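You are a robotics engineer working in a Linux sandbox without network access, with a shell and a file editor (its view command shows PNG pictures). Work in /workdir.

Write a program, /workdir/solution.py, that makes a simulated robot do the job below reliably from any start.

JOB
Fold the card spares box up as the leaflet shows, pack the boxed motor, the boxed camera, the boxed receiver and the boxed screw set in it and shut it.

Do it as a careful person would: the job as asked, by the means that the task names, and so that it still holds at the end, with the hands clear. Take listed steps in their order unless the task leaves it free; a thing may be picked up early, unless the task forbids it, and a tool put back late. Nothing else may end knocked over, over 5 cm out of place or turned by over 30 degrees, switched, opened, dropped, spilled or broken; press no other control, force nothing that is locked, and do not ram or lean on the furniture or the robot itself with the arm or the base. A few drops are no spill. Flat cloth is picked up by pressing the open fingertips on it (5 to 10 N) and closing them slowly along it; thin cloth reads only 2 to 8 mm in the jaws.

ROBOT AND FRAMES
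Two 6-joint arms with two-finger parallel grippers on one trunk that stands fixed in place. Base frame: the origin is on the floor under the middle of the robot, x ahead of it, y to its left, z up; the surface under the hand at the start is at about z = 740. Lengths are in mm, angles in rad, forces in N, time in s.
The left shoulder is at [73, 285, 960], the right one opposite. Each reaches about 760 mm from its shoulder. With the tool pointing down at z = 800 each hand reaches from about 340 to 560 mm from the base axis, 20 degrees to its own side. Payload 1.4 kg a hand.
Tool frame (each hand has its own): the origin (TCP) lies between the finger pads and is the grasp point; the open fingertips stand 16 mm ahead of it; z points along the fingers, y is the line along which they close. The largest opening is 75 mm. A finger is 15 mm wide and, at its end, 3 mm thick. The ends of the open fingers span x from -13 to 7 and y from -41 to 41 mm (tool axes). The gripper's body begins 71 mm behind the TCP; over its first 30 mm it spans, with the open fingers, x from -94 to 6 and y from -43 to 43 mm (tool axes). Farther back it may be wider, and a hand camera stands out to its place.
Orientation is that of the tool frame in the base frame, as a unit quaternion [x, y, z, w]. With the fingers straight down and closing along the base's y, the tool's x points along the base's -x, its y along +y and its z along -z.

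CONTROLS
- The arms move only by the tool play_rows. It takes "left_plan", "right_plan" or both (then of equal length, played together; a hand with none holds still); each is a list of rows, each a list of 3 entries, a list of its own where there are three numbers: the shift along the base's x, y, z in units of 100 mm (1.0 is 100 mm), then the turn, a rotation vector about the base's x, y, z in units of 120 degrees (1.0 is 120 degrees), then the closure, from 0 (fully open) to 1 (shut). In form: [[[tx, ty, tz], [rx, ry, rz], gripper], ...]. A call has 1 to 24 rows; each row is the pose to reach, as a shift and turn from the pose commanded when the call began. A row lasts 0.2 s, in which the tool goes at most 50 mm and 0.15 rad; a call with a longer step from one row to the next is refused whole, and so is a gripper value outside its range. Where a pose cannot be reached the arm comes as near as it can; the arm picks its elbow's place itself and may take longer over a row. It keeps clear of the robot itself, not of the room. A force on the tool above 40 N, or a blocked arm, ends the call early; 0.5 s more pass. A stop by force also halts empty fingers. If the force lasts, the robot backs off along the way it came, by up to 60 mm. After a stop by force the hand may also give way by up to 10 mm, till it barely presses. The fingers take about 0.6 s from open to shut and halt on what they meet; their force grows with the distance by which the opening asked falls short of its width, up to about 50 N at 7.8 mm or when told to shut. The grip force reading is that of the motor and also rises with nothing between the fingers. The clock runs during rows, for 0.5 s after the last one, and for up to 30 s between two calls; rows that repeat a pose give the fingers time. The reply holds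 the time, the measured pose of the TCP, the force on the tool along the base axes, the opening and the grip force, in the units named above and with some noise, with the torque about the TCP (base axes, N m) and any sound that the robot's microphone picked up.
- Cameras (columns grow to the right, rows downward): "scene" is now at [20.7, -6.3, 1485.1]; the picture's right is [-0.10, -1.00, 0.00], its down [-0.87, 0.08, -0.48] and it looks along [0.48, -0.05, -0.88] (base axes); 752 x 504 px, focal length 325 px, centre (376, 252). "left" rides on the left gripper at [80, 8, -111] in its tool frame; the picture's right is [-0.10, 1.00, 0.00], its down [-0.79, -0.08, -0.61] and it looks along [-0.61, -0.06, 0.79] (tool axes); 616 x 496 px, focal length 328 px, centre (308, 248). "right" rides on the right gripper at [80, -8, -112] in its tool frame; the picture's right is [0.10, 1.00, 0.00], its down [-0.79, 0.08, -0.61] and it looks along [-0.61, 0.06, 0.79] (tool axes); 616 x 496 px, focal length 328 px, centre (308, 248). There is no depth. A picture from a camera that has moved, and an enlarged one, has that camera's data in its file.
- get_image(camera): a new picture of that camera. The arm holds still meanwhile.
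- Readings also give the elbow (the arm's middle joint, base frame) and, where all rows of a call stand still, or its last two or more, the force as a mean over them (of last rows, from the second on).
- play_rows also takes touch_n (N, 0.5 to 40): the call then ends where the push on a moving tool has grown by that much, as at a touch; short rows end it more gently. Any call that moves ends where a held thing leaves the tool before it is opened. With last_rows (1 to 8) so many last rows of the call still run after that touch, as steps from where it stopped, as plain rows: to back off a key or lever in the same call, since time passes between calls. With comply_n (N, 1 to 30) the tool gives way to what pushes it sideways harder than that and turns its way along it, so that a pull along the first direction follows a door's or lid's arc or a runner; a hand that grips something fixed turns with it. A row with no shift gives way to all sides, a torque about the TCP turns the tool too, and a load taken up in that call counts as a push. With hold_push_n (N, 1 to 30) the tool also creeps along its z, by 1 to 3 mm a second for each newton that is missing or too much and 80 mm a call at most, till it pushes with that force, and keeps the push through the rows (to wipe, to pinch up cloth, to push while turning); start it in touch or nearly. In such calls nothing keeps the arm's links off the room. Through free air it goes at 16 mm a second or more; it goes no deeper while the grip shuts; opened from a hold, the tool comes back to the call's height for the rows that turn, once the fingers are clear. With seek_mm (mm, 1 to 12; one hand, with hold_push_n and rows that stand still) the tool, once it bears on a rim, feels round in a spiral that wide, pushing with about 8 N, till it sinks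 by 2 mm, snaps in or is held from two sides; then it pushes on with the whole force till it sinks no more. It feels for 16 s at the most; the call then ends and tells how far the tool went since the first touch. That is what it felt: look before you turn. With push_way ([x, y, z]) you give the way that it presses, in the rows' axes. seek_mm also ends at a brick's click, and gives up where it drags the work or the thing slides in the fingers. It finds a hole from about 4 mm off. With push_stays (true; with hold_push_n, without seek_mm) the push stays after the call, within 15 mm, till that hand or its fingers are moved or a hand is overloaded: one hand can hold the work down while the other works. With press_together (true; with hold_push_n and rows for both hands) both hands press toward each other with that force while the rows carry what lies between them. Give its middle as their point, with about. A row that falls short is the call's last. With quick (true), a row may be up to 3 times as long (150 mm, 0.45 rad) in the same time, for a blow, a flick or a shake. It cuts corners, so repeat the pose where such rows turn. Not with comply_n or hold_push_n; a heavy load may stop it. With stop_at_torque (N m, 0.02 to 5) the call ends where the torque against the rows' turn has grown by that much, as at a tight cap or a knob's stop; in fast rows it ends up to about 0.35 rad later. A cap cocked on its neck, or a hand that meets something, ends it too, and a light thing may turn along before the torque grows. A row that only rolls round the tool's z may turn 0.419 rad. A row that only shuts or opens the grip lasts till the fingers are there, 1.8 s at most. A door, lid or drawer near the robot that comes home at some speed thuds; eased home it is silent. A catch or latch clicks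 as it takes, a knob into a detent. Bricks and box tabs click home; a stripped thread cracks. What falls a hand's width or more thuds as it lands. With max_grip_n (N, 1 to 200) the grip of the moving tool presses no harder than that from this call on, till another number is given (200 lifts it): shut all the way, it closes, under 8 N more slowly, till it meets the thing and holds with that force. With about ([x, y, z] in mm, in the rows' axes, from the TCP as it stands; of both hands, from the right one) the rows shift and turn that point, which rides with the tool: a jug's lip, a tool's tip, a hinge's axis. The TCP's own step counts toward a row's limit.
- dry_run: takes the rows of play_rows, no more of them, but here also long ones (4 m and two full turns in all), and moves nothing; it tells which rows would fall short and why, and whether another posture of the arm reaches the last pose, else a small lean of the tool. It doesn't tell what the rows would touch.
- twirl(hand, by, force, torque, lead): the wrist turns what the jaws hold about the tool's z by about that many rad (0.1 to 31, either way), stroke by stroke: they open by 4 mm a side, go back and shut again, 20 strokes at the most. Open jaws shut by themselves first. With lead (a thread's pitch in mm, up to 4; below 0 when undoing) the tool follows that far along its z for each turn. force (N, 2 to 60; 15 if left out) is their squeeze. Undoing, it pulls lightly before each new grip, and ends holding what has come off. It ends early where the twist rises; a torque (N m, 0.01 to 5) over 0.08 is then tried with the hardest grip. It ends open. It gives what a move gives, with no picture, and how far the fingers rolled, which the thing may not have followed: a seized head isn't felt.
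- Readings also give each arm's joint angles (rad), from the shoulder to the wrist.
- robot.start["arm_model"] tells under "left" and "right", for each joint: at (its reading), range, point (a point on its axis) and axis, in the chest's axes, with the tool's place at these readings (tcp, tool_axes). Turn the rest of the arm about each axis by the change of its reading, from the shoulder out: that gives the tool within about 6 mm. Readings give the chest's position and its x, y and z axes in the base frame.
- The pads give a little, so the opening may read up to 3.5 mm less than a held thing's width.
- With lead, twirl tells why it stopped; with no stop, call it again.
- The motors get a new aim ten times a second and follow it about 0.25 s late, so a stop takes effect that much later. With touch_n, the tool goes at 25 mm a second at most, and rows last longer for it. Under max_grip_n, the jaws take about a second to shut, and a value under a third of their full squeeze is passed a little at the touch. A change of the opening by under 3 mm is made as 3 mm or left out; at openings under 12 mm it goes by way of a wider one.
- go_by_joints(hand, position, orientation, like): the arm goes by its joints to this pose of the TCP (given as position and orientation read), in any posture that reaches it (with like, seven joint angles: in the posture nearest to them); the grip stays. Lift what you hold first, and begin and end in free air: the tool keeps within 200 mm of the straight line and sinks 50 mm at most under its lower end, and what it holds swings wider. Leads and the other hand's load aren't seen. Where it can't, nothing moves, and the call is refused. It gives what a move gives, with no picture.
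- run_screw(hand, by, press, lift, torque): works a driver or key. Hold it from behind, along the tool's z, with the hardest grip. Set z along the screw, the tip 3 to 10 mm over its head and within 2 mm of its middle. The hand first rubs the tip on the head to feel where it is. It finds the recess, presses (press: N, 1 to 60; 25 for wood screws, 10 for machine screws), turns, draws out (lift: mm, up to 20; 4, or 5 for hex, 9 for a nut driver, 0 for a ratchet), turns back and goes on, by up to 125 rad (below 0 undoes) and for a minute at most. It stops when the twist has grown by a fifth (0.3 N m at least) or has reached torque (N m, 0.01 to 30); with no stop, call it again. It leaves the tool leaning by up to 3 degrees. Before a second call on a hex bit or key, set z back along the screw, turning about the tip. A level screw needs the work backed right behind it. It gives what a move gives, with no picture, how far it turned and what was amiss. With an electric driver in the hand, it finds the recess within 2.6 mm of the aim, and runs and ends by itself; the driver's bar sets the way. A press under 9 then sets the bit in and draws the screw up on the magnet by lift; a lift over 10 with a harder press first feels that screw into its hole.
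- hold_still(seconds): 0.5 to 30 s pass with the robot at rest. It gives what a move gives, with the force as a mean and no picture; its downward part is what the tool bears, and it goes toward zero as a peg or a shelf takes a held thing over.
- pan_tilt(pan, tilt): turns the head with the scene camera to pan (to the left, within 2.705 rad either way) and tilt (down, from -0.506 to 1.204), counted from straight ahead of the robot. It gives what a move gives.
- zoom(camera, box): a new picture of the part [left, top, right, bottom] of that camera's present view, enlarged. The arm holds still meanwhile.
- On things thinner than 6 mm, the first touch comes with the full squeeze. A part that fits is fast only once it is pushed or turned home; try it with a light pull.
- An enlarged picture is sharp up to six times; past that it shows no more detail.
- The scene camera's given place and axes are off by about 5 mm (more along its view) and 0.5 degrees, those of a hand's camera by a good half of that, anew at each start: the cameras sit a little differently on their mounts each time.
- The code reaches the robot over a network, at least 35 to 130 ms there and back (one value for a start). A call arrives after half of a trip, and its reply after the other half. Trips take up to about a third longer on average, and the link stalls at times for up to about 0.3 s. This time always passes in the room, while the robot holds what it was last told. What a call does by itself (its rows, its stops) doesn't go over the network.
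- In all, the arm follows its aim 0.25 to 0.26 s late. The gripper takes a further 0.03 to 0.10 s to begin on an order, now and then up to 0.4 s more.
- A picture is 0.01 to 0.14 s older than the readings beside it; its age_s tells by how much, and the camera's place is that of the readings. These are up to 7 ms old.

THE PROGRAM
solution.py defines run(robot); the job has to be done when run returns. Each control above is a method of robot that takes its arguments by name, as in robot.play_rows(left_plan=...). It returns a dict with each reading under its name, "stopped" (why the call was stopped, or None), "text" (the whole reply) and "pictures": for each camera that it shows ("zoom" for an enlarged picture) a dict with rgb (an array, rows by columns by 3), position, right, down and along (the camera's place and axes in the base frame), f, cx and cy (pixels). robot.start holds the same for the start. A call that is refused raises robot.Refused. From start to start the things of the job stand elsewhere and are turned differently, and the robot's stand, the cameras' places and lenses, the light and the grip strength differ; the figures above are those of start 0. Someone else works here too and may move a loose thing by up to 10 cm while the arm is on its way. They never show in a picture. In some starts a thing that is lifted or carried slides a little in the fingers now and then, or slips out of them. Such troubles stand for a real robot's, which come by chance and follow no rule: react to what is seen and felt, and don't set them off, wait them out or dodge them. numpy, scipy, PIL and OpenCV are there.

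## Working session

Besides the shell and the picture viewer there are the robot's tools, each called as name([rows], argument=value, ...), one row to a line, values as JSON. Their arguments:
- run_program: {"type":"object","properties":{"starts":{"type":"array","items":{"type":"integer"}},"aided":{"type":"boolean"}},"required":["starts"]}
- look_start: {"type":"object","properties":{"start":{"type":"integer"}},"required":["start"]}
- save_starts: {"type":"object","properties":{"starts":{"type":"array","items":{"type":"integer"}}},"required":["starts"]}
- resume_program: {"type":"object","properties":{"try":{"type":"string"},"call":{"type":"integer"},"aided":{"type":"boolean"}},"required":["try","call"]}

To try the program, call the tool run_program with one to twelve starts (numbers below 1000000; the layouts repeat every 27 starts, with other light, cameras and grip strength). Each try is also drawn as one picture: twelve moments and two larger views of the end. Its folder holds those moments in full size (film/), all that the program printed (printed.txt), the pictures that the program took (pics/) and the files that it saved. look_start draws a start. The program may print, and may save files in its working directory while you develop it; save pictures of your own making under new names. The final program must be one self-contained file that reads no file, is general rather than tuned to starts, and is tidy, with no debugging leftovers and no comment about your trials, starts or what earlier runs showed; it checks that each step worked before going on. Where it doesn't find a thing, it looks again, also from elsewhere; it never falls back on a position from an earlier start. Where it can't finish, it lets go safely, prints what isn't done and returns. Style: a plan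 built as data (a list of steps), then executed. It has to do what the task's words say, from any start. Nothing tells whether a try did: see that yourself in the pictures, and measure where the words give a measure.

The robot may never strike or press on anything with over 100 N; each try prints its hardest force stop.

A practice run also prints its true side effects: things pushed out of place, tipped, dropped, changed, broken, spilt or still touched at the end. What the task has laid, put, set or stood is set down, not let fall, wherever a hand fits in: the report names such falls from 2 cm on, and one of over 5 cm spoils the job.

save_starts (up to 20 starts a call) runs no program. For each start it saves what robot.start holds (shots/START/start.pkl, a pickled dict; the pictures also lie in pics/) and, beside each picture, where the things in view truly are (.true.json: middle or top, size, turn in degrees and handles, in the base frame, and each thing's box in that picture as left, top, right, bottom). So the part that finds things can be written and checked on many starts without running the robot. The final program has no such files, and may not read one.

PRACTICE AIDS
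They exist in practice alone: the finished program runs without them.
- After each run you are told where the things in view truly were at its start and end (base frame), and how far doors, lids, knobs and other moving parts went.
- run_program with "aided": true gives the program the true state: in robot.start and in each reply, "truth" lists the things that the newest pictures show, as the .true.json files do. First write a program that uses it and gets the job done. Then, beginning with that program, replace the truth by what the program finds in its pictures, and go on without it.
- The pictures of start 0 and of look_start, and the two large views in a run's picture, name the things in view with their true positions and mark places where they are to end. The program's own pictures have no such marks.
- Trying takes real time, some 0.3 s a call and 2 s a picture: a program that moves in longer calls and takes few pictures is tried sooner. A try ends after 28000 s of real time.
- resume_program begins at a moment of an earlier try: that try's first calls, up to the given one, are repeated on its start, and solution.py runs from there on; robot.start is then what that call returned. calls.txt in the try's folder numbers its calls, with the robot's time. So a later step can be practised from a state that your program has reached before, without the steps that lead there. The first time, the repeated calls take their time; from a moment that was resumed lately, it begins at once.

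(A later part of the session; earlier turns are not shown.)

```bash
cd /workdir; cat src/50_fold.py
```

```text
# ---------------------------------------------------------------- basic moves

SAFE_HEIGHT = TABLE + 120
FINGER_EDGE = 6.0


def contact(point, R, offset, opening, push=NO_PUSH):
    """The pose that brings the spot at offset (tool axes, from between the fingertips) to point."""
    return point - R @ np.array(offset, float), R, opening, np.array(push, float)


def lifted(pose, height):
    return pose[0] + height * Z, pose[1], pose[2]


def drawn_back(pose, distance):
    return pose[0] - distance * pose[1][:, 2], pose[1], pose[2]


def pushing(pose, push):
    return pose[0], pose[1], pose[2], np.array(push, float)


def standing(arm, point, side=None, lean=0.0, camera=None):
    """Fingers down, the hand leaning by lean degrees toward side, and toward its shoulder as far as the reach asks.

    The camera faces the shoulder, or as nearly the given way as the wrist allows.
    """
    home = (arm.base - point) * vec(1, 1, 0)
    slope = np.tan(rad(lean)) * unit(home if side is None else side)
    slope = slope + unit(home) * max(0.0, np.tan(rad(np.clip((norm(home) - 400) / 5.5, 0, 45))) - slope @ unit(home))
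    turn = 0.0 if camera is None else np.arctan2(np.cross(home, camera)[2], home @ camera)
    return frame(-Z - slope, rz(np.clip(turn, -rad(98), rad(98))) @ home)


def approach(rig, goals, height=SAFE_HEIGHT):
    """Go up, across, and down to poses in free air."""
    rig.move({hand: [lifted(rig.goal(hand), max(0.0, height - rig.goal(hand)[0][2]))] for hand in goals}, 120)
    rig.travel({hand: lifted(pose, max(0.0, height - pose[0][2])) for hand, pose in goals.items()})
    rig.travel(goals)


def press_down(rig, poses, force):
    approach(rig, {hand: lifted(pose, 20) for hand, pose in poses.items()})
    rig.move({hand: [pose] + [pushing(pose, -share * force * Z) for share in np.linspace(0.15, 1, 7)]
              for hand, pose in poses.items()}, 30)


def let_up(rig, hands, height=30.0):
    poses = {hand: rig.goal(hand) for hand in hands}
    rig.move({hand: [pose[:3], lifted(pose, height)] for hand, pose in poses.items()}, 50)


def hold_pose(box, hand, u, v, lean=22.0, turn=0.0):
    """Both open fingertips on the card, one behind the other, the hand leaning to its own side."""
    s = SIDE[hand]
    R = box.R @ rz(s * rad(turn)) @ rx(-s * rad(lean)) @ frame(-Z, s * Y)
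    return contact(box.at(u, v, CARD), R, (FINGER_EDGE, 0, 0), FULL_OPENING)


def turned_about(pose, pivot, turn):
    return pivot + expm(turn) @ (pose[0] - pivot), expm(turn) @ pose[1], *pose[2:]


# ---------------------------------------------------------------- folding

def slide_blank(work, middle, heading):
    rig, box = work.rig, work.box

    def poses(t):
        there = box.moved(box.middle + t * (middle - box.middle), box.heading + t * (heading - box.heading))
        points = {hand: there.at(40, 112 * SIDE[hand], CARD) for hand in HANDS}
        return {hand: contact(p, standing(rig.arm[hand], p, lean=12), (FINGER_EDGE, 0, 0), 3.0) for hand, p in points.items()}

    press_down(rig, poses(0), 8)
    rig.move({hand: [pushing(poses(t)[hand], 3.5 * unit(poses(t + 0.01)[hand][0] - poses(t)[hand][0]) - 8 * Z)
                     for t in np.linspace(0, 1, 8)] for hand in HANDS}, 50)
    let_up(rig, HANDS)
    park(rig)
    work.box = box.moved(middle, heading)


def prise_sides(work):
    """Get the left fingers under the left side, then bend both sides far enough that they stay off the table."""
    rig, box = work.rig, work.box
    first, second = (FINGER_EDGE, -39, 0), (FINGER_EDGE, 39, 0)

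    def fingers(point, offset, lean, yaw=0, roll=0, push=(0, 0, 0)):
        R = box.R @ rz(rad(yaw)) @ ry(rad(roll)) @ rx(-rad(lean)) @ frame(-Z, -Y)
        return contact(box.at(*point), R, offset, FULL_OPENING, box.R @ vec(*push))

    press_down(rig, {"right": hold_pose(box, "right", 35, -115, 25)}, 24)
    approach(rig, {"left": fingers((60, 150, 15), first, -10, -8)})
    push = (0, -6, 0)
    rig.move({"left": [
        fingers((60, 149, 0), first, -10, -8),
        fingers((60, 149, 0), first, -10, -8, 0, (0, 0, -2)),
        fingers((60, 142, 0), first, -10, -8, 0, (0, -2, -2)),
        fingers((60, 142, 0), first, -10, -8, 0, (0, -6, -2)),
        fingers((60, 142, 21), first, -10, -8, 0, push),
        fingers((60, 142, 21), first, -10, -8, -12, push),
        fingers((60, 142, 21), first, -10, 0, -12, push),
        fingers((-18, 142, 5), second, -10, 5, -12, push),
        fingers((-18, 141, 22), (FINGER_EDGE, 39, -17), 0, 5, 0, (0, -4, 0)),
        fingers((-18, 141, 22), (FINGER_EDGE, 39, -17), 35, 0, 0, (0, -3, 0))]}, 20)

    def arc(angle, force):
        a = rad(angle)
        point = (60, -96.5 + 238.6 * np.cos(a), 238.6 * np.sin(a))
        return fingers(point, (FINGER_EDGE, -39, -min(30, 2 * angle + 8)), np.interp(angle, (30, 68), (35, 15)),
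                       -0.25 * (angle - 6), 0, (0, -force * np.sin(a) - 0.5, force * np.cos(a)))

    rig.move({"left": [arc(a, min(1.4, a / 15)) for a in (6, 12, 20, 30, 40, 50, 60, 68)]}, 80, rest=2)
    rig.move({"left": [arc(a, max(0, a - 35) / 25) for a in (60, 50, 42, 30, 18)]}, 80)
    rig.move({"left": [drawn_back(rig.goal("left"), 60)]})

    def raised(tilt, slope, radius, opening):
        a, b = rad(tilt), rad(slope)
        tip = box.at(20, -96.5 + 193 * np.cos(a) + radius * np.cos(b), HINGE_LEVEL + 193 * np.sin(a) + radius * np.sin(b))
        return tip, box.folded("left side", slope).pinch("left side", 0, 0, -28, -1)[1], opening

    rig.travel({"left": raised(15, 32, 75, 60.0)})
    rig.move({"left": [raised(15, 32, 20, 60.0)]}, 60)
    rig.move({"left": [raised(15, 32, 20, 0.0)]}, rest=4)
    let_up(rig, ["right"], 60)
    park(rig, ["right"])
    rig.move({"left": [raised(tilt, slope, 20, 0.0) for tilt, slope in ((15, 38), (8, 45), (0, 55))]}, 60)
    work.see("laid", False)


def swing(work, hand, panel, grip, angles, down=3.0):
    """Turn a pinched panel about its crease through these angles."""
    steps = np.concatenate([np.linspace(a, b, 2 + int(abs(b - a) / 10)) for a, b in zip(angles, angles[1:])])
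    work.rig.move({hand: [(*work.box.folded(panel, a).pinch(panel, *grip), 0.0, -down * Z) for a in steps]}, 60, rest=2)


def take_hold(work, hand, panel, grip, angle, opening=30.0):
    rig = work.rig
    pose = (*work.box.folded(panel, angle).pinch(panel, *grip), opening)
    approach(rig, {hand: drawn_back(pose, 45)})
    rig.move({hand: [pose]}, 50)
    rig.move({hand: [(*pose[:2], 0.0)]}, rest=4)


def scoop(work, hand, panel, grip, width, slope=40.0):
    """Pinch a panel that stands only a little off the table: the lower finger goes under, then the upper one shuts."""
    rig, box = work.rig, work.box
    along, _, skew, side = grip
    edge = box.pinch(panel, along, width, skew, side)[0] - 2.5 * Z
    _, out, _, normal = box.folded(panel, slope).crease(panel)
    R = box.folded(panel, slope).pinch(panel, *grip)[1]
    depth = min(width - grip[1], (edge[2] - TABLE - 3) / out[2])
    lower, away = edge - depth * out, unit(out * vec(1, 1, 0))

    def jaws(back, opening):
        return lower + back * away + opening / 2 * normal, R, opening

    approach(rig, {hand: jaws(depth + 14, 34.0)})
    rig.move({hand: [jaws(0, 34.0), jaws(0, 11.0)]}, 25, rest=3)
    grip = (along, width - depth, skew, side)
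    rig.move({hand: [(*box.folded(panel, slope).pinch(panel, *grip), 0.0)]}, 20, rest=3)
    return grip


def withdraw(rig, hand, poses, speed=80):
    """Lead an opened hand away; card that springs after the fingers can end the first attempt."""
    try:
        rig.move({hand: poses}, speed)
    except Stopped as stop:
        if "left the tool" not in str(stop):
            raise
        rig.move({hand: poses[-1:]}, speed)


def let_go(work, hand, opening=30.0, distance=50.0):
    rig = work.rig
    pose = (*rig.goal(hand)[:2], opening)
    rig.move({hand: [rig.goal(hand)[:3]]})
    withdraw(rig, hand, [pose] * 3 + [drawn_back(pose, distance), lifted(drawn_back(pose, distance), 45)])


def bearing(middle, turn):
    """The heading that is turned by so many degrees from the left arm's line of reach."""
    return np.arctan2(middle[1] - 300, middle[0] - 60) + rad(turn)


def way_to(box, middle, heading):
    return [box.moved(box.middle + t * (middle - box.middle), box.heading + t * (heading - box.heading))
            for t in np.linspace(0, 1, 5)]


def crease_hard(work, hand, panel, grip, start, end=147, place=None):
    """Card springs back by nearly half, so bend it far over, twice."""
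    for angles in ((start, end), (end, 100, end)):
        swing(work, hand, panel, grip, angles)
        work.rig.wait(10)
    swing(work, hand, panel, grip, (end, 85), 1.0)
    if place:
        way = way_to(work.box.folded(panel, 85), *place)
        work.rig.move({hand: [(*box.pinch(panel, *grip), 0.0) for box in way]}, 50, rest=1)
        work.box = way[-1]
    let_go(work, hand, 36.0)
    work.box = work.box.folded(panel, 83)


def leading_spot(R, normal, depth, opening=0.0):
    """The spot of the fingers, up to depth from their tips, that meets a face first which they push along normal."""
    corners = np.array([(x, y * (opening / 2 + 3 + 0.12 * z), -z) for z in (0, depth) for x in (6, -6 - 0.93 * z)
                        for y in (-1, 1)], float)
    lead = corners @ R.T @ normal
    weight = np.exp((lead - lead.max()) / 2.5)
    spot = weight @ corners / weight.sum()
    return spot + R.T @ normal * (lead.max() - spot @ R.T @ normal)


def fold_ear(work, hand, end):
    rig, box, s = work.rig, work.box, SIDE[hand]
    panel, ahead = "%s %s ear" % (hand, end), 1.0 if end == "back" else -1.0
    spot = box.at(-35 * ahead, -50 * s, CARD)
    holder = standing(rig.arm[OTHER[hand]], spot, box.R @ (-s * Y), 20)
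    press_down(rig, {OTHER[hand]: contact(spot, holder, (0, 0, 0), 0.0)}, 18)
    facing = 1.0 if panel == "left front ear" else -1.0

    def pose(angle, force, gap=0.0):
        middle, out, axis, normal = box.folded(panel, angle).crease(panel)
        camera = facing * box.folded(panel, min(angle, 100)).crease(panel)[1]
        side = -box.folded(panel, min(angle, 120)).crease(panel)[3] * vec(1, 1, 0) if facing > 0 else box.R @ vec(0.15, s, 0)
        R = standing(rig.arm[hand], middle + 40 * out, side, 25, camera)
        height = np.interp(angle, (0, 50, 100), (9, 14, 28))
        spot = leading_spot(R, normal, 45 - height)
        tip = middle + np.interp(angle, (60, 110), (44, 38)) * out - (CARD / 2 + gap) * normal - R @ spot
        return tip + axis * (TABLE + height - tip[2]) / axis[2], R, 0.0, force * normal

    start = min(box.folds[panel], 60)
    approach(rig, {hand: pose(start, 0, 10)[:3]})
    rig.move({hand: [pose(a, 0.8 + a / 150) for a in np.linspace(start, 50, 5)]}, 40)
    rig.move({hand: [pose(a, 0.8 + a / 150) for a in np.linspace(50, 145, 9)]}, 60, rest=3)
    work.see(panel, False)
    rig.move({hand: [pose(a, f, gap) for a, f, gap in ((120, 1.5, 0), (95, 0.5, 0), (70, 0, 6))]}, 80)
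    let_up(rig, HANDS, 60)
    work.box = work.box.folded(panel, 72)


def rolled(box, front, top, inner):
    return box.folded("front wall", front).folded("wall top", top).folded("inner wall", inner)


def raise_front(work):
    """Tip the box by its right side, put a finger under the front flap, and push the flap up and over."""
    rig, box = work.rig, work.box
    grip, angle = (15, 26, 10, 1), box.folds["right side"]

    def pin(folds, spot, depth, lean, push):
        R = box.R @ rx(-rad(lean)) @ frame(-Z, -Y)
        point = rolled(box, *folds).at(*spot, 0, "inner wall")
        edge = (FINGER_EDGE * np.cos(rad(min(sum(folds), 90))), (3 + 0.12 * depth) * min(1, sum(folds) / 45), -depth)
        return contact(point, R, edge * vec(1, np.sign(R[:, 1] @ box.R[:, 0]), 1), 0.0, box.R @ vec(*push))

    take_hold(work, "right", "right side", grip, angle)
    held = rig.goal("right")
    rig.move({"right": [turned_about(held, box.at(270, 0, 0), box.R[:, 1] * rad(8))]}, 40)
    under = pin((11, 4, 4), (-155, 92.5), 14, 38, (0, 0, 0))
    approach(rig, {"left": (under[0] + box.R @ vec(0, 35, 8), *under[1:])})
    rig.move({"left": [under]}, 40)
    work.see("under", False)
    rig.move({"right": [turned_about(held, box.at(270, 0, 0), box.R[:, 1] * rad(1))]}, 30)
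    let_go(work, "right")
    work.see("rests", False)
    hold = hold_pose(box, "right", 10, -25, 27, 10)
    approach(rig, {"right": lifted(hold, 30)})
    rig.move({"right": [lifted(hold, 12)] + [pushing(hold, -20 * share * Z) for share in np.linspace(0, 1, 8)],
              "left": [under] + [pushing(under, box.R @ vec(0, -4, 2) * share) for share in np.linspace(0.3, 1, 8)]}, 30)
    work.see("held", False)
    rig.move({"left": [pin((20, 8, 8), (-155, 92.5), 18, 38, (1.5, -4, 5)),
                       pin((35, 10, 10), (-158, 92.5), 24, 38, (3.5, -3, 4))]}, 40)
    work.see("35", False)
    rig.move({"left": [pin((50, 10, 10), (-162, 92.5), 26, 38, (5, -1.5, 2.5)),
                       pin((70, 10, 10), (-162, 72), 0, 35, (5.5, 0, 0))]}, 40)
    work.see("70", False)
    rig.move({"left": [pin((88, 15, 15), (-162, 70), 0, 30, (8, 0, -3)),
                       pin((90, 30, 30), (-162, 70), 0, 25, (7, 0, -9))]}, 40, rest=3)
    work.see("over", False)
    rig.move({"left": [pin((75, 35, 35), (-162, 70), 0, 25, (3, 0, -5)), pin((45, 20, 20), (-162, 70), 0, 25, (0, 0, 0)),
                       pin((30, 20, 20), (-175, 80), 0, 25, (0, 0, 0))]}, 60)
    let_up(rig, HANDS, 60)
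    work.box = rolled(box, 45, 20, 20)


def straighten_sides(work):
    """Push both sides upright from outside."""
    rig, box = work.rig, work.box

    def finger(hand, angle, force):
        s, panel = SIDE[hand], hand + " side"
        point = box.folded(panel, angle).at(-10, 130 * s, 0, panel)
        R = standing(rig.arm[hand], point, box.R @ (s * Y), 30)
        normal = box.folded(panel, angle).crease(panel)[3]
        return contact(point, R, leading_spot(R, normal, 10), 0.0, force * normal)

    approach(rig, {hand: finger(hand, 55, 0)[:3] for hand in HANDS})
    rig.move({hand: [finger(hand, 80, 1), finger(hand, 95, 3)] for hand in HANDS}, 25, rest=12)
    work.see("upright", False)
    rig.move({hand: [finger(hand, 62, 0)] for hand in HANDS}, 30)
    let_up(rig, HANDS, 60)
    work.box = box.folded("left side", 85).folded("right side", 85)


def roll_front(work):
    """Push the inner wall over with one finger, squeeze it against the front wall, and press its tabs into the slots."""
    rig, box = work.rig, work.box

    def finger(folds, opening, push, gap=0.0):
        total = sum(folds)
        R = box.R @ ry(rad(np.interp(total, (55, 100), (7, -4)))) @ rx(-rad(33)) @ frame(-Z, Y)
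        far = np.sign(R[:, 1] @ box.R[:, 0])
        edge = np.interp(total, (60, 90), (1, 0))
        spot = (FINGER_EDGE, far * (opening / 2 + np.interp(total, (60, 90, 170, 190), (4.5, 3, 3, 0))), -13 * edge)
        point = rolled(box, *folds).at(-163 - 9.4 * edge, 25, -gap, "inner wall")
        return contact(point, R, spot, opening, box.R @ vec(push[0], 0, push[1]))

    start = [box.folds[panel] for panel in ("front wall", "wall top", "inner wall")]
    press_down(rig, {"right": hold_pose(box, "right", 45, -50, 30, 5)}, 20)
    approach(rig, {"left": finger(start, 4, (0, 0), 12)[:3]})
    rig.move({"left": [finger(start, 4, (0, 0)), finger((70, 2, 1), 24, (1, 0)), finger((88, 5, 3), 50, (2.5, 0)),
                       finger((91, 14, 8), 50, (6, -2))]}, 40, rest=1)
    work.see("113", False)
    rig.move({"left": [finger((91, 35, 9), 50, (4.2, -4.2)), finger((90, 55, 12), 50, (2.4, -5.6))]}, 30, rest=1)
    work.see("157", False)
    rig.move({"left": [finger((90, 70, 20), 50, (0.5, -7)), finger((90, 78, 35), 48, (-1, -6.5))]}, 30, rest=1)
    work.see("203", False)
    rig.move({"left": [finger((90, 82, 50), 37, (-1, -5.5)), finger((90, 82, 65), 29, (-1, -4.5))]}, 25, rest=1)
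    work.see("237", False)

    def clamp(u, lean, opening, down, twist=0.0):
        return box.at(u, 24, 17), box.R @ ry(rad(lean)) @ rx(-rad(33)) @ frame(-Z, Y), opening, box.R @ vec(-twist, 0, -down)

    rig.move({"left": [clamp(-68, -2, 31.0, 1)]}, 25)
    rig.move({"left": [clamp(-68, -2, 0.0, 0)]}, rest=3)
    rig.move({"left": [clamp(-75, -2, 0.0, 0)]}, 25, rest=1)
    work.see("shut", False)
    let_up(rig, ["right"], 60)
    park(rig, ["right"])
    work.see("alone", False)
    work.mark("squeezed")
    rig.move({"left": [clamp(-75, 1, 0.0, 8, 2), clamp(-75, 7, 0.0, 13, 6), clamp(-75, 14, 0.0, 16, 9)]}, 20, rest=3)
    work.see("leant", False)
    free = clamp(-75, 12, 36.0, 0)
    withdraw(rig, "left", [clamp(-75, 12, 0.0, 8, 5), free, free, free, drawn_back(free, 55)])
    work.box = rolled(box, 90, 90, 90)
```

```bash
cd /workdir; cat src/55_lid.py; cat dev/x.py dev/p.py dev/e3.py dev/e4.py dev/dbg.py
```

```text
def firm_ear(work, hand):
    """Hook a back ear forward and squeeze it against its side, so that it stays clear of the back wall."""
    rig, box, s = work.rig, work.box, SIDE[hand]
    spot = box.at(-35, -50 * s, CARD)
    holder = standing(rig.arm[OTHER[hand]], spot, box.R @ (-s * Y), 25)
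    press_down(rig, {OTHER[hand]: contact(spot, holder, (0, 0, 0), 0.0)}, 18)
    lean = np.clip((norm((rig.arm[hand].base - box.at(110, 96 * s, 0))[:2]) - 420) / 5, 5, 30)
    R = box.R @ ry(-rad(lean)) @ frame(-Z, -X)

    def jaws(u, opening):
        return box.at(u + 6 + 31 * np.tan(rad(lean)), 96.5 * s, 14), R, opening

    approach(rig, {hand: jaws(104, 58.0)})
    rig.move({hand: [jaws(42, 58.0)]}, 50, rest=1)
    rig.move({hand: [jaws(42, 13.0)]}, rest=5)
    work.see("ear", False)
    rig.move({hand: [jaws(42, 58.0), jaws(42, 58.0), jaws(85, 58.0)]}, 60)
    let_up(rig, HANDS, 60)
    work.box = box.folded(hand + " back ear", 88)


def handle(box, grasp, push=0.0):
    """The right hand's pose on the front wall; grasp is its place along the wall, its lean and its height."""
    R = box.placing("base")[0] @ rx(rad(grasp[1])) @ frame(-Z, -Y)
    return box.at(-73, grasp[0], grasp[2]), R, 0.0, -push * Z


def take_box(work, grasp):
    rig, box, work.grasp = work.rig, work.box, grasp
    pose = (*handle(box, grasp)[:2], 40.0)
    approach(rig, {"right": drawn_back(pose, 50)})
    rig.move({"right": [pose]}, 50)
    rig.move({"right": [(*pose[:2], 0.0)]}, rest=4)


def carry_box(work, middle, heading, pitch=0.0):
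    path = way_to(work.box, middle, heading)
    work.box = path[-1].pitched(pitch)
    work.rig.move({"right": [lifted(handle(b.pitched(2), work.grasp), 3) for b in path] + [handle(work.box, work.grasp, 4)]}, 50, rest=2)


def take_flap(work, panel, grip, slope, width=38.0):
    """Pinch a flap with the left hand; the closing jaws bend it up to slope."""
    rig, box = work.rig, work.box
    along, radius, skew, side = grip
    start, depth = box.folds[panel], width - radius
    _, out, _, normal = box.folded(panel, slope).crease(panel)
    R = box.folded(panel, slope).pinch(panel, *grip)[1]

    def jaws(angle, opening=None, back=0.0):
        edge = box.folded(panel, angle).pinch(panel, along, width + back, skew, side)[0]
        opening = depth * np.tan(rad(slope - angle)) + CARD if opening is None else opening
        return edge - depth * out + (opening - CARD) / 2 * normal, R, opening

    approach(rig, {"left": jaws(start, 46.0, 32)}, max(SAFE_HEIGHT, jaws(start)[0][2] + 25))
    rig.move({"left": [jaws(start, 46.0, 2)]}, 40, rest=1)
    work.see("under " + panel, False)
    midway = jaws((start + slope) / 2)
    rig.move({"left": [(*midway[:2], 34.0)]}, 30, rest=1)
    rig.move({"left": [(*midway[:2], 0.0)]}, rest=5)
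    work.box = box.folded(panel, slope)


def bend(work, panel, grip, *stages):
    """Lead the pinched flap through stages of (its own angle, the back wall's, the lid's); the right hand lays the box flat."""
    box = work.box
    knots = np.array([(box.folds[panel], box.folds["back wall"], box.folds["lid"], box.pitch), *[(*s, 0) for s in stages]], float)
    steps = np.concatenate([np.linspace(a, b, 2 + int(np.abs(b - a).max() / 8)) for a, b in zip(knots, knots[1:])])
    boxes = [box.folded(panel, a).folded("back wall", b).folded("lid", c).pitched(d) for a, b, c, d in steps]
    work.rig.move({"left": [(*b.pinch(panel, *grip), 0.0, b.crease("lid")[1] - 2 * Z * (b.folds["back wall"] < 6)) for b in boxes],
                   "right": [handle(b, work.grasp, 5) for b in boxes]}, 70, rest=2)
    work.box = boxes[-1]


def raise_lid(work, edge=129.8):
    """With the box tipped, put a finger under the left wing; level the box and push back wall and lid upright."""
    rig, box = work.rig, work.box

    def pin(there, force, gap=0.0):
        slope = rad(there.pitch + there.folds["back wall"] + there.folds["lid"])
        R = box.R @ rz(rad(14)) @ rx(-rad(48)) @ frame(-Z, -Y)
        normal = there.crease("lid")[3]
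        spot = (FINGER_EDGE, 6.5 * min(1, 2 * slope) * np.sign(R[:, 1] @ -box.R[:, 0]), -30)
        return contact(there.at(212, edge, -gap, "lid"), R, spot, 0.0, force * normal)

    def state(pitch, back, lid):
        return box.pitched(pitch).folded("back wall", back).folded("lid", lid)

    under = pin(box, 0, 14)
    approach(rig, {"left": (under[0] + 45 * box.R[:, 1], *under[1:3])}, under[0][2] + 60)
    rig.move({"left": [under]}, 40)
    work.see("under", False)
    back, lid = box.folds["back wall"], box.folds["lid"]
    stages = [(box, 0.3), (state(box.pitch / 2, back / 2 + 14, lid + 2), 2.5), (state(0, max(32, back + box.pitch), lid + 3), 2.2)]
    rig.move({"left": [pin(*stage) for stage in stages], "right": [handle(b, work.grasp, 5) for b, _ in stages]}, 30)
    work.see("32", False)
    rig.move({"left": [pin(state(0, back, lid + 3), 2.0) for back in (45, 60, 75, 90)] + [pin(state(0, 90, 22), 3.0)]}, 60, rest=2)
    work.see("upright", False)
    work.peek("lid")
    rig.wait(5)
    rig.move({"left": [pin(state(0, back, 10), force) for back, force in ((80, 1), (65, 0.5), (48, 0), (35, 0))]}, 60)
    pose = rig.goal("left")
    rig.move({"left": [(pose[0] + 45 * box.R[:, 1], *pose[1:3])]}, 80)
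    work.box = state(0, 46, 8)


def fold_flap(work, panel, grip, slope, end, times, stays):
    take_flap(work, panel, grip, slope)
    work.see("taken", False)
    bend(work, panel, grip, (80, 3, 1))
    for _ in range(times):
        bend(work, panel, grip, (100, 2, 0), (end, 2, 0))
        if times > 1:
            work.rig.wait(10)
    work.see("far", False)
    bend(work, panel, grip, (100, 3, 1), (stays, 8, 3))
    let_go(work, "left", 36.0, 24)


def touching(box, panel, u, v, R, gap=0.0):
    """Where the shut fingertips are over (u, v) of a panel's outer face when some part of the fingers touches it."""
    turn, _ = box.placing(panel)
    hull = np.array([(x, y * (3 + 0.12 * z + 0.0016 * z * z), -z) for z in range(0, 60, 3) for x in (6, -6 - 0.93 * z)
                     for y in (-1, 1)], float) @ R.T @ turn
    outline = np.array(PANELS[panel][3], np.float32)
    over = [cv2.pointPolygonTest(outline, (u + du, v + dv), False) >= 0 for du, dv, _ in hull]
    return box.at(u, v, -hull[over, 2].max() - gap, panel)


def shut_lid(work):
    rig, box = work.rig, work.box

    def pin(back, lid, force=0.0, down=0.0, gap=0.0):
        there, total = box.folded("back wall", back).folded("lid", lid), back + lid
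        R = box.R @ rz(rad(np.interp(total, (80, 112), (14, 0)))) @ rx(-rad(np.interp(total, (95, 148), (48, 33)))) @ frame(-Z, -Y)
        _, out, _, normal = there.crease("lid")
        return touching(there, "lid", 248, np.interp(total, (70, 105), (68, 45)), R, gap), R, 0.0, force * normal - down * out

    back, lid = box.folds["back wall"], box.folds["lid"]
    behind = pin(back, lid, gap=12)
    approach(rig, {"left": (behind[0] + 50 * box.R[:, 1], *behind[1:3])}, behind[0][2] + 50)
    rig.move({"left": [behind]}, 50)
    rig.move({"left": [pin(back, lid, 0.2), pin(60, lid + 2, 0.7), pin(75, lid + 4, 1.2), pin(90, lid + 5, 1.7), pin(90, 20, 2.3, 0.5),
                       pin(90, 30, 2.1, 1.2)]}, 60, rest=1)
    work.see("120", False)
    let_go(work, "right", 24.0, 45)
    work.see("free", False)
    rig.move({"left": [pin(90, 44, 1.9, 1.2), pin(90, 58, 1.7, 0.5)]}, 40, rest=2)
    work.box = box.folded("back wall", 90).folded("lid", 58)
    work.see("148")
    work.mark("low")
    tuck_in(work)


def tuck_in(work):
    rig, box = work.rig, work.box
    start, loose = box.folds["back wall"] + box.folds["lid"] - 90, box.folds["tuck"]

    def tip(R, lid, tuck, panel, u, v, push, gap):
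        there = box.folded("back wall", 90).folded("lid", lid).folded("tuck", tuck)
        spot = leading_spot(R, there.crease(panel)[3], 0)
        return contact(there.at(u, v, -gap, panel), R, spot, 0.0, push)

    def backing(lid, down, forward=0.0):
        return tip(box.R @ rx(-rad(18)) @ frame(-Z, -X), lid, 0, "lid", 130, 5, box.R @ vec(-forward, 0, -down), 0)

    def thumb(lid, tuck, closing=0.0, gap=0.0):
        """On the tuck's outer face, pushing so as to bend it to this angle and to shut the lid with that moment."""
        there = box.folded("back wall", 90).folded("lid", lid).folded("tuck", tuck)
        levers = [np.cross(there.crease(panel)[2], there.at(287, 0, 0, "tuck") - there.crease(panel)[0]) for panel in ("tuck", "lid")]
        push = np.linalg.pinv(levers) @ vec(np.clip(3.8 * (tuck - loose), 0, 185), closing)
        return tip(box.R @ ry(-rad(25)) @ rx(rad(38)) @ frame(-Z, -Y), lid, tuck, "tuck", 287, -24, push, gap)

    def presser(lid, force, gap=0.0):
        return tip(box.R @ ry(-rad(15)) @ rx(rad(30)) @ frame(-Z, -Y), lid, 0, "lid", 250, -28, -force * Z, gap)

    above = thumb(start, loose, 0, 20)
    rig.travel({"right": (above[0] + box.R @ vec(-10, -15, 10), *above[1:3])})
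    rig.move({"right": [above, thumb(start, loose), thumb(start + 2, loose + 9, 200)]}, 30, rest=1)
    work.see("thumb", False)
    rig.move({"left": [lifted(drawn_back(rig.goal("left"), 15), 20)]}, 60)
    rig.travel({"left": lifted(backing(68, 0), 45)})
    rig.move({"right": [thumb(lid, loose + 10, 210) for lid in np.linspace(start + 2, 68, 3)]}, 30)
    work.see("alone", False)
    rig.move({"left": [lifted(backing(68, 0), 10)] + [backing(68, force) for force in (0, 1.5, 3, 4.5, 6, 8)],
              "right": [thumb(68, loose + 10, closing) for closing in (200, 200, 190, 180, 170, 160, 140)]}, 30, rest=1)
    work.see("backed", False)
    extra = np.zeros(3)
    for lid, tuck in ((69, 82), (69, 95), (70, 102), (70, 102), (75, 103), (79, 101), (82, 99)):
        pose = thumb(lid, tuck, 110)
        push = pose[3] + extra
        rig.move({"left": [backing(lid, 10, 0.7 * push @ box.R[:, 0])], "right": [pushing(pose, push)]}, 15, rest=2)
        work.see("%d %d %s" % (lid, tuck, box.R.T @ push), False)
        dbg("     miss", box.R.T @ (rig.goal("right")[0] - rig.arm["right"].pose()[0]))
        extra += rig.make_up("right", 1.5) - push
    work.mark("in")
    rig.move({"left": [backing(82, 16, 2), backing(82, 17)], "right": [pushing(thumb(82, 95), 0.3 * push), lifted(thumb(82, 95, 0, 12), 4)]}, 20, rest=2)
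    work.see("off", False)
    rig.move({"right": [lifted(rig.goal("right"), 32), presser(78, 0, 12)]}, 60)
    rig.move({"right": [presser(82, 1), presser(88, 4), presser(90, 6)]}, 20, rest=3)
    work.see("home", False)
    work.mark("home")
    rig.wait(15)
    let_up(rig, HANDS, 80)
    work.box = box.folded("back wall", 90).folded("lid", 90)


# ---------------------------------------------------------------- packing

# Part: (length, width, height), and its place in the box.
PARTS = {
    "boxed receiver": ((54, 34, 20), (36, 38)),
    "boxed screw set": ((48, 34, 22), (36, -36)),
    "boxed motor": ((44, 44, 30), (-20, 38)),
    "boxed camera": ((52, 38, 28), (-20, -36)),
}


def pack(work, name):
    rig, box = work.rig, work.box
    (_, width, height), place = PARTS[name]
    foot, yaw = work.find_part(name)

    def jaws(point, heading, opening):
        return point + 9 * Z, rz(heading) @ rx(rad(25)) @ frame(-Z, -Y), opening

    there, low = jaws(foot, yaw, width + 24.0), jaws(box.at(*place, CARD - 2), box.heading, 0.0)
    approach(rig, {"right": lifted(there, 40)}, TABLE + 90)
    rig.move({"right": [there]}, 40)
    rig.move({"right": [(*there[:2], 0.0)]}, rest=7, max_grip_n=18)
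    work.see("gripped", False)
    rig.move({"right": [lifted((*there[:2], 0.0), 56), lifted(low, 59)]}, 100, rest=1)
    rig.move({"right": [low]}, 35, rest=1)
    work.see("placed", False)
    rig.move({"right": [(*low[:2], width + 12.0)]}, rest=3, max_grip_n=200)
    rig.move({"right": [lifted((*low[:2], width + 12.0), 70)]}, 80)
SMOKE = False
def truth_pose(T, n):
    b = T['card spares box']; hd = rad(b['yaw'] + 90)
    for k in ('front wall', 'back wall'):
        if k in T and T[k]['n'] == n:
            a = T[k]['axis']; h = np.arctan2(a[1], a[0]) + np.pi / 2; h += np.pi * np.round((hd - h) / np.pi); hd = (hd + 2 * h) / 3; break
    return vec(*b['centre'][:2]), hd
def tname(k): return k.replace('lid wing', 'wing').replace('lid flap', 'tuck').replace('lid tuck', 'tuck')
class Work:
    """dev stand-in: state from truth"""
    def __init__(s, rig, st):
        s.rig = rig; s.hands = HANDS; s.grasp = None; s.turn = 0.; s.pivot = vec(364, 94); s.side = -70.; s.tray = vec(339, -173)
        if st:
            s.box = Box(st['middle'], st['angle'], st.get('folds'), st.get('pitch', 0.)); s.off = st.get('off')
            for k in ('grasp', 'turn', 'pivot', 'side', 'tray'):
                if k in st: setattr(s, k, st[k])
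    def mine(s, p): return s.pivot + s.off + rz(s.turn)[:2, :2] @ (vec(*p[:2]) - s.pivot)
    def survey(s):
        park(s.rig); middle, angle = find_blank(s.rig); s.box = Box(middle, angle)
        s.pivot, hd = truth_pose(SPY.T, SPY.n); s.off = middle - s.pivot; s.turn = angle - hd
        t = SPY.T['order tray']; s.tray = s.mine(t['centre']); a = rad(t['yaw'] + 90); s.side = s.tray[1] + 100 * (abs(np.cos(a)) + abs(np.sin(a)))
        dbg('blank', middle, float(deg(angle)), 'off', s.off, float(deg(s.turn)), 'tray', s.tray, s.side)
    def mark(s, tag): mark(s.rig, tag, middle=s.box.middle, angle=s.box.heading, folds=s.box.folds, pitch=s.box.pitch, off=s.off, grasp=s.grasp, turn=s.turn, pivot=s.pivot, side=s.side, tray=s.tray)
    def loc(s, h):
        p, R = s.rig.arm[h].pose(); b = s.box; z = b.R.T @ R[:, 2]
        return '%s %s l%.0f,%.0f o%.1f g%.0f F%s' % (h[0].upper(), b.R.T @ (p - b.at(0, 0, 0)), deg(np.arctan2(-z[0], -z[2])), deg(np.arctan2(-z[1], -z[2])), s.rig.arm[h].width, s.rig.arm[h].__dict__.get('grip', 0), np.round(b.R.T @ s.rig.arm[h].force).astype(int))
    def see(s, tag='', update=True, u=(-190, 320), h=60):
        SPY.expected = s.box; SPY.tag = tag
        c = s.rig.overview([s.box.at(*uv, 0, k) + d for k in PANELS for uv in PANELS[k][3] for d in (vec(20, 20, 0), vec(-20, -20, 0))])
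        T = SPY.T
        if SMOKE: return c
        if update and T.get('card spares box', {}).get('n') == SPY.n:
            b = T['card spares box']; folds = dict(s.box.folds)
            for k, t in T.items():
                if 'now' in t and t['n'] == SPY.n: folds[tname(k)] = t['now']
            m, hd = truth_pose(T, SPY.n); hd += s.turn; pitch = deg(np.arcsin(np.clip((b['centre'][2] - 741.3) / 78, -1, 1))); pitch = max(pitch, 0) if b['tilt'] > 1 else 0
            s.box = Box(s.mine(m) + 78 * (1 - np.cos(rad(pitch))) * vec(np.cos(hd), np.sin(hd)), hd, folds, pitch)
        dbg(); SPY.show(tag); _OUT[-1] += ' | ' + ' '.join(s.loc(h) for h in s.hands if s.rig.arm[h].pose()[0][2] < 960)
        return c
    def expect(s, **folds):
        s.box = Box(s.box.middle, s.box.heading, {**s.box.folds, **{k.replace('_', ' '): v for k, v in folds.items()}}, s.box.pitch)
    def peek(s, panel):
        m, out, axis, n = s.box.crease(panel); SPY.tag = 'peek'
        s.rig.overview([m + 20 * out + d for d in (20 * X, -20 * X)])
        for k, t in SPY.T.items():
            if not SMOKE and t['n'] == SPY.n and 'now' in t and (tname(k) == panel or 'wing' in k or 'flap' in k or k in ('lid', 'back wall')):
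                dbg('   ', k, t['now']); s.box = s.box.folded(tname(k), t['now'])
    def need(s, panel, low, high=200):
        if not SMOKE and not low <= s.box.folds[panel] <= high: raise Failed('%s is %.0f' % (panel, s.box.folds[panel]))
    def find_part(s, name):
        SPY.tag = 'tray'; s.rig.overview([vec(*s.tray, 744) + d for d in (110 * X, -110 * X, 110 * Y, -110 * Y)])
        t = SPY.T[name]
        return vec(*s.mine(t['centre']), 744), rad(t['yaw'] + 90) + s.turn
def early(w):
    rig = w.rig
    goal = vec(np.clip(w.tray[0] + 50, 365, 400), w.side + 208); second = vec(np.clip(w.tray[0] + 50, 378, 395), max(w.side + 150, 115))
    for i in range(3):
        if norm(goal - w.box.middle) < 12 and abs(deg(w.box.heading - bearing(goal, 15))) < 4: break
        slide_blank(w, goal, bearing(goal, 15)); w.see('slid')
    w.mark('slid')
    prise_sides(w)
    crease_hard(w, 'left', 'left side', (20, 20, -28, -1), 55); w.expect(right_side=20); park(rig); w.see('left'); w.need('left side', 75)
    g = scoop(w, 'left', 'right side', (0, 22, 33, 1), 45.6); w.see('pinched', False)
    crease_hard(w, 'left', 'right side', g, 40, place=(second, bearing(second, 17))); park(rig); w.see('right'); w.peek('right side'); w.need('right side', 75)
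    w.mark('sides')
    for hand in HANDS:
        for end in ('front', 'back'):
            for i in range(2):
                fold_ear(w, hand, end); park(rig); w.see('ear')
                if SMOKE or w.box.folds['%s %s ear' % (hand, end)] > 55: break
            w.need('%s %s ear' % (hand, end), 55)
    w.peek('right side'); w.mark('ears')
    raise_front(w); park(rig); w.see('front'); w.need('front wall', 35); w.mark('front')
    straighten_sides(w); park(rig); w.see('sides'); w.mark('upright')
    roll_front(w); park(rig); w.see('rolled'); w.need('front wall', 85); w.mark('rolled')
    firm_ear(w, 'left'); firm_ear(w, 'right'); park(rig); w.see('firm'); w.mark('firm')
def begin_work(rig):
    w = Work(rig, None); w.survey()
    if not SMOKE:
        for h in HANDS: calibrate(rig, h, w.box.middle, w.box.heading)
    w.see('cal'); w.mark('cal')
    return w
def experiment(rig, st):
    w = begin_work(rig)
    if not SMOKE:
        for i in range(2):
            for h in HANDS:
                p = vec(330, 200 * SIDE[h], 930); rig.arm[h].astray = i == 1; rig.travel({h: (p, DOWN, 0.)}); park(rig, [h]); dbg('lag', i, h, rig.arm[h].pose()[0] - rest_pose(h)[0])
        SPY.tag = 'tub'
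        for p, a in ((vec(300, 345, 1000), -12), (vec(330, 170, 1000), 30)):
            rig.travel({'left': (p, rz(rad(a)) @ ry(-rad(10)) @ DOWN, 0.)}); rig.look('left')
        rig.overview([(x, y, TABLE) for x in (120, 820) for y in (-350, 650)]); park(rig)
    early(w)
def experiment(rig, st):
    ONLY[:] = ['back wall', 'lid', 'wing', 'tuck']
    w = Work(rig, st); w.grasp = (-42, 41)
    def look(tag, panel): park(rig, ['left']); w.see(tag); w.peek(panel); w.mark(tag)
    def lift(): return max(0, 14 - w.box.folds['back wall'] - .6 * w.box.folds['lid']) * .46
    def regrip(g): let_go(w, 'right', 40, 30); w.see(); take_box(w, g)
    regrip((-12, 30)); carry_box(w, vec(325, 85), rad(46)); w.see('placed'); w.peek('lid')
    fold_flap(w, 'tuck', (58, 20, -40, -1), 25, 108, 1, 62); w.expect(tuck=56); look('tuck', 'tuck')
    carry_box(w, vec(345, 200), bearing(vec(345, 200), 15)); regrip((-55, 46))
    carry_box(w, vec(345, 245), bearing(vec(345, 245), 2), lift()); w.see('placed')
    fold_flap(w, 'right wing', (15, 20, 26, 1), 50, 150, 2, 88); look('rwing', 'right wing')
    carry_box(w, vec(350, 110), bearing(vec(350, 110), 20), lift()); w.see('placed')
    fold_flap(w, 'left wing', (0, 20, -28, -1), 50, 150, 2, 88); look('lwing', 'left wing'); w.peek('tuck')
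    carry_box(w, vec(350, 80), rad(-4), 12); w.see('placed')
    raise_lid(w, 93.2); park(rig, ['left']); carry_box(w, vec(378, 125), rad(0)); let_go(w, 'right', 40); park(rig); look('open', 'lid')
    for name in PARTS: pack(w, name)
    park(rig); look('packed', 'tuck')
    shut_lid(w); park(rig); w.see('shut'); rig.robot.hold_still(seconds=20); w.see('shut', True, (-60, 60), 50); w.mark('shut')
# ---- dev only
import pickle, base64, zlib, time, traceback
np.set_printoptions(suppress=True, precision=1, linewidth=200)
_OUT = []; ONLY = []
def dbg(*a):
    _OUT.append(' '.join('%.2f' % x if isinstance(x, float) else str(x) for x in a))
class Spy:
    """wraps robot: logs calls, keeps truth"""
    def __init__(s, robot, n0=0):
        s._r = robot; s.start = robot.start; s.Refused = robot.Refused; s.n = n0; s.log = []; s.T = {}; s.cams = []; s.states = {}
        s._truth(robot.start)
    def _truth(s, r):
        t = r.get('truth') or []
        for a in (t['things'] if isinstance(t, dict) else t): s.T[a['name'].replace('card spares box ', '')] = dict(a, n=s.n)
    def __getattr__(s, name):
        f = getattr(s._r, name)
        def call(**kw):
            r = f(**kw); s.n += 1; s._truth(r)
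            extra = [l for l in r['text'].split('\n') if l and not l.startswith(('t:', 'left_', 'right_', 'chest', 'head', 'left joints', 'right joints', 'stops so far'))]
            if extra and name not in ('get_image', 'zoom'): dbg('  #', s.n, ' | '.join(extra)[:260])
            s.log.append(dict({k: v for k, v in r.items() if k not in ('pictures', 'text')}, n=s.n, name=name))
            return r
        return call
    def show(s, tag=''):
        b = s.T.get('card spares box')
        if not b: return
        ab = {'inner wall': 'in', 'wall top': 'top', 'front wall': 'F', 'back wall': 'B', 'left side': 'L', 'right side': 'R', 'lid': 'lid'}
        dbg(s.n, tag, '| box', '%d,%d,%d %d %d' % (*b['centre'], b['yaw'], b['tilt']), '' if b['n'] == s.n else '(old)', ' '.join(('%s=%.1f' if ONLY else '%s=%.0f') % (ab.get(k) or ''.join(w[0] for w in k.split()), t['now']) for k, t in sorted(s.T.items()) if 'now' in t and t['n'] == s.n and abs(t['now']) > .5 and (not ONLY or any(o in k for o in ONLY))))
def _wrap(name):
    f = getattr(Rig, name)
    def g(self, *a, **k):
        c = f(self, *a, **k)
        SPY.cams.append(dict(n=SPY.n, p=c.p, R=c.R, f=c.f, centre=c.centre, T=dict(SPY.T), kind=a[0] if name == 'look' else 'scene', tag=SPY.__dict__.get('tag', ''), expected=(lambda b: b and (b.middle, b.heading, b.folds, b.pitch))(SPY.__dict__.get('expected')), q={h: self.arm[h].q for h in HANDS}, width={h: self.arm[h].width for h in HANDS}, error={h: self.arm[h].error for h in HANDS}, goal={h: self.arm[h].goal for h in HANDS}, force={h: self.arm[h].force for h in HANDS}))
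        return c
    setattr(Rig, name, g)
_wrap('look'); _wrap('overview')
def mark(rig, tag, **extra):
    SPY.states[tag] = dict(n=SPY.n, arms={h: pickle.loads(pickle.dumps(rig.arm[h].__dict__)) for h in HANDS}, scene=(rig.scene.p, rig.scene.R, rig.scene.f, rig.scene.centre), extra=pickle.loads(pickle.dumps(extra)))
    dbg('MARK', tag, 'call', SPY.n)
def begin(robot):
    global SPY
    if STATE is None:
        SPY = Spy(robot); return Rig(SPY), None
    st = pickle.loads(zlib.decompress(base64.b64decode(STATE)))
    SPY = Spy(robot, st['n']); rig = Rig.__new__(Rig); rig.robot = SPY; rig.heard = []; rig.arm = {}
    for h in HANDS:
        rig.arm[h] = Arm.__new__(Arm); rig.arm[h].__dict__.update(dict(dict(strained=st['arms'][h]['goal'], push=NO_PUSH, astray=True), **st['arms'][h]))
    rig.scene = Camera(np.zeros((504, 752, 3), np.uint8), *st['scene'])
    return rig, st['extra']
def run(robot):
    rig, st = begin(robot)
    try: experiment(rig, st)
    except Exception: dbg(traceback.format_exc()[-700:]); print('EXC')
    try: SPY.tag = 'end'; rig.overview([(x, y, TABLE) for x in (120, 820) for y in (-250, 500)]); robot.pan_tilt(pan=2.6, tilt=-0.5)
    except Exception: pass
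    pickle.dump(dict(log=SPY.log, cams=SPY.cams, states=SPY.states), open('log.pkl', 'wb'))
    open('out.txt', 'w').write('\n'.join(l for l in _OUT if l) + '\n')
```

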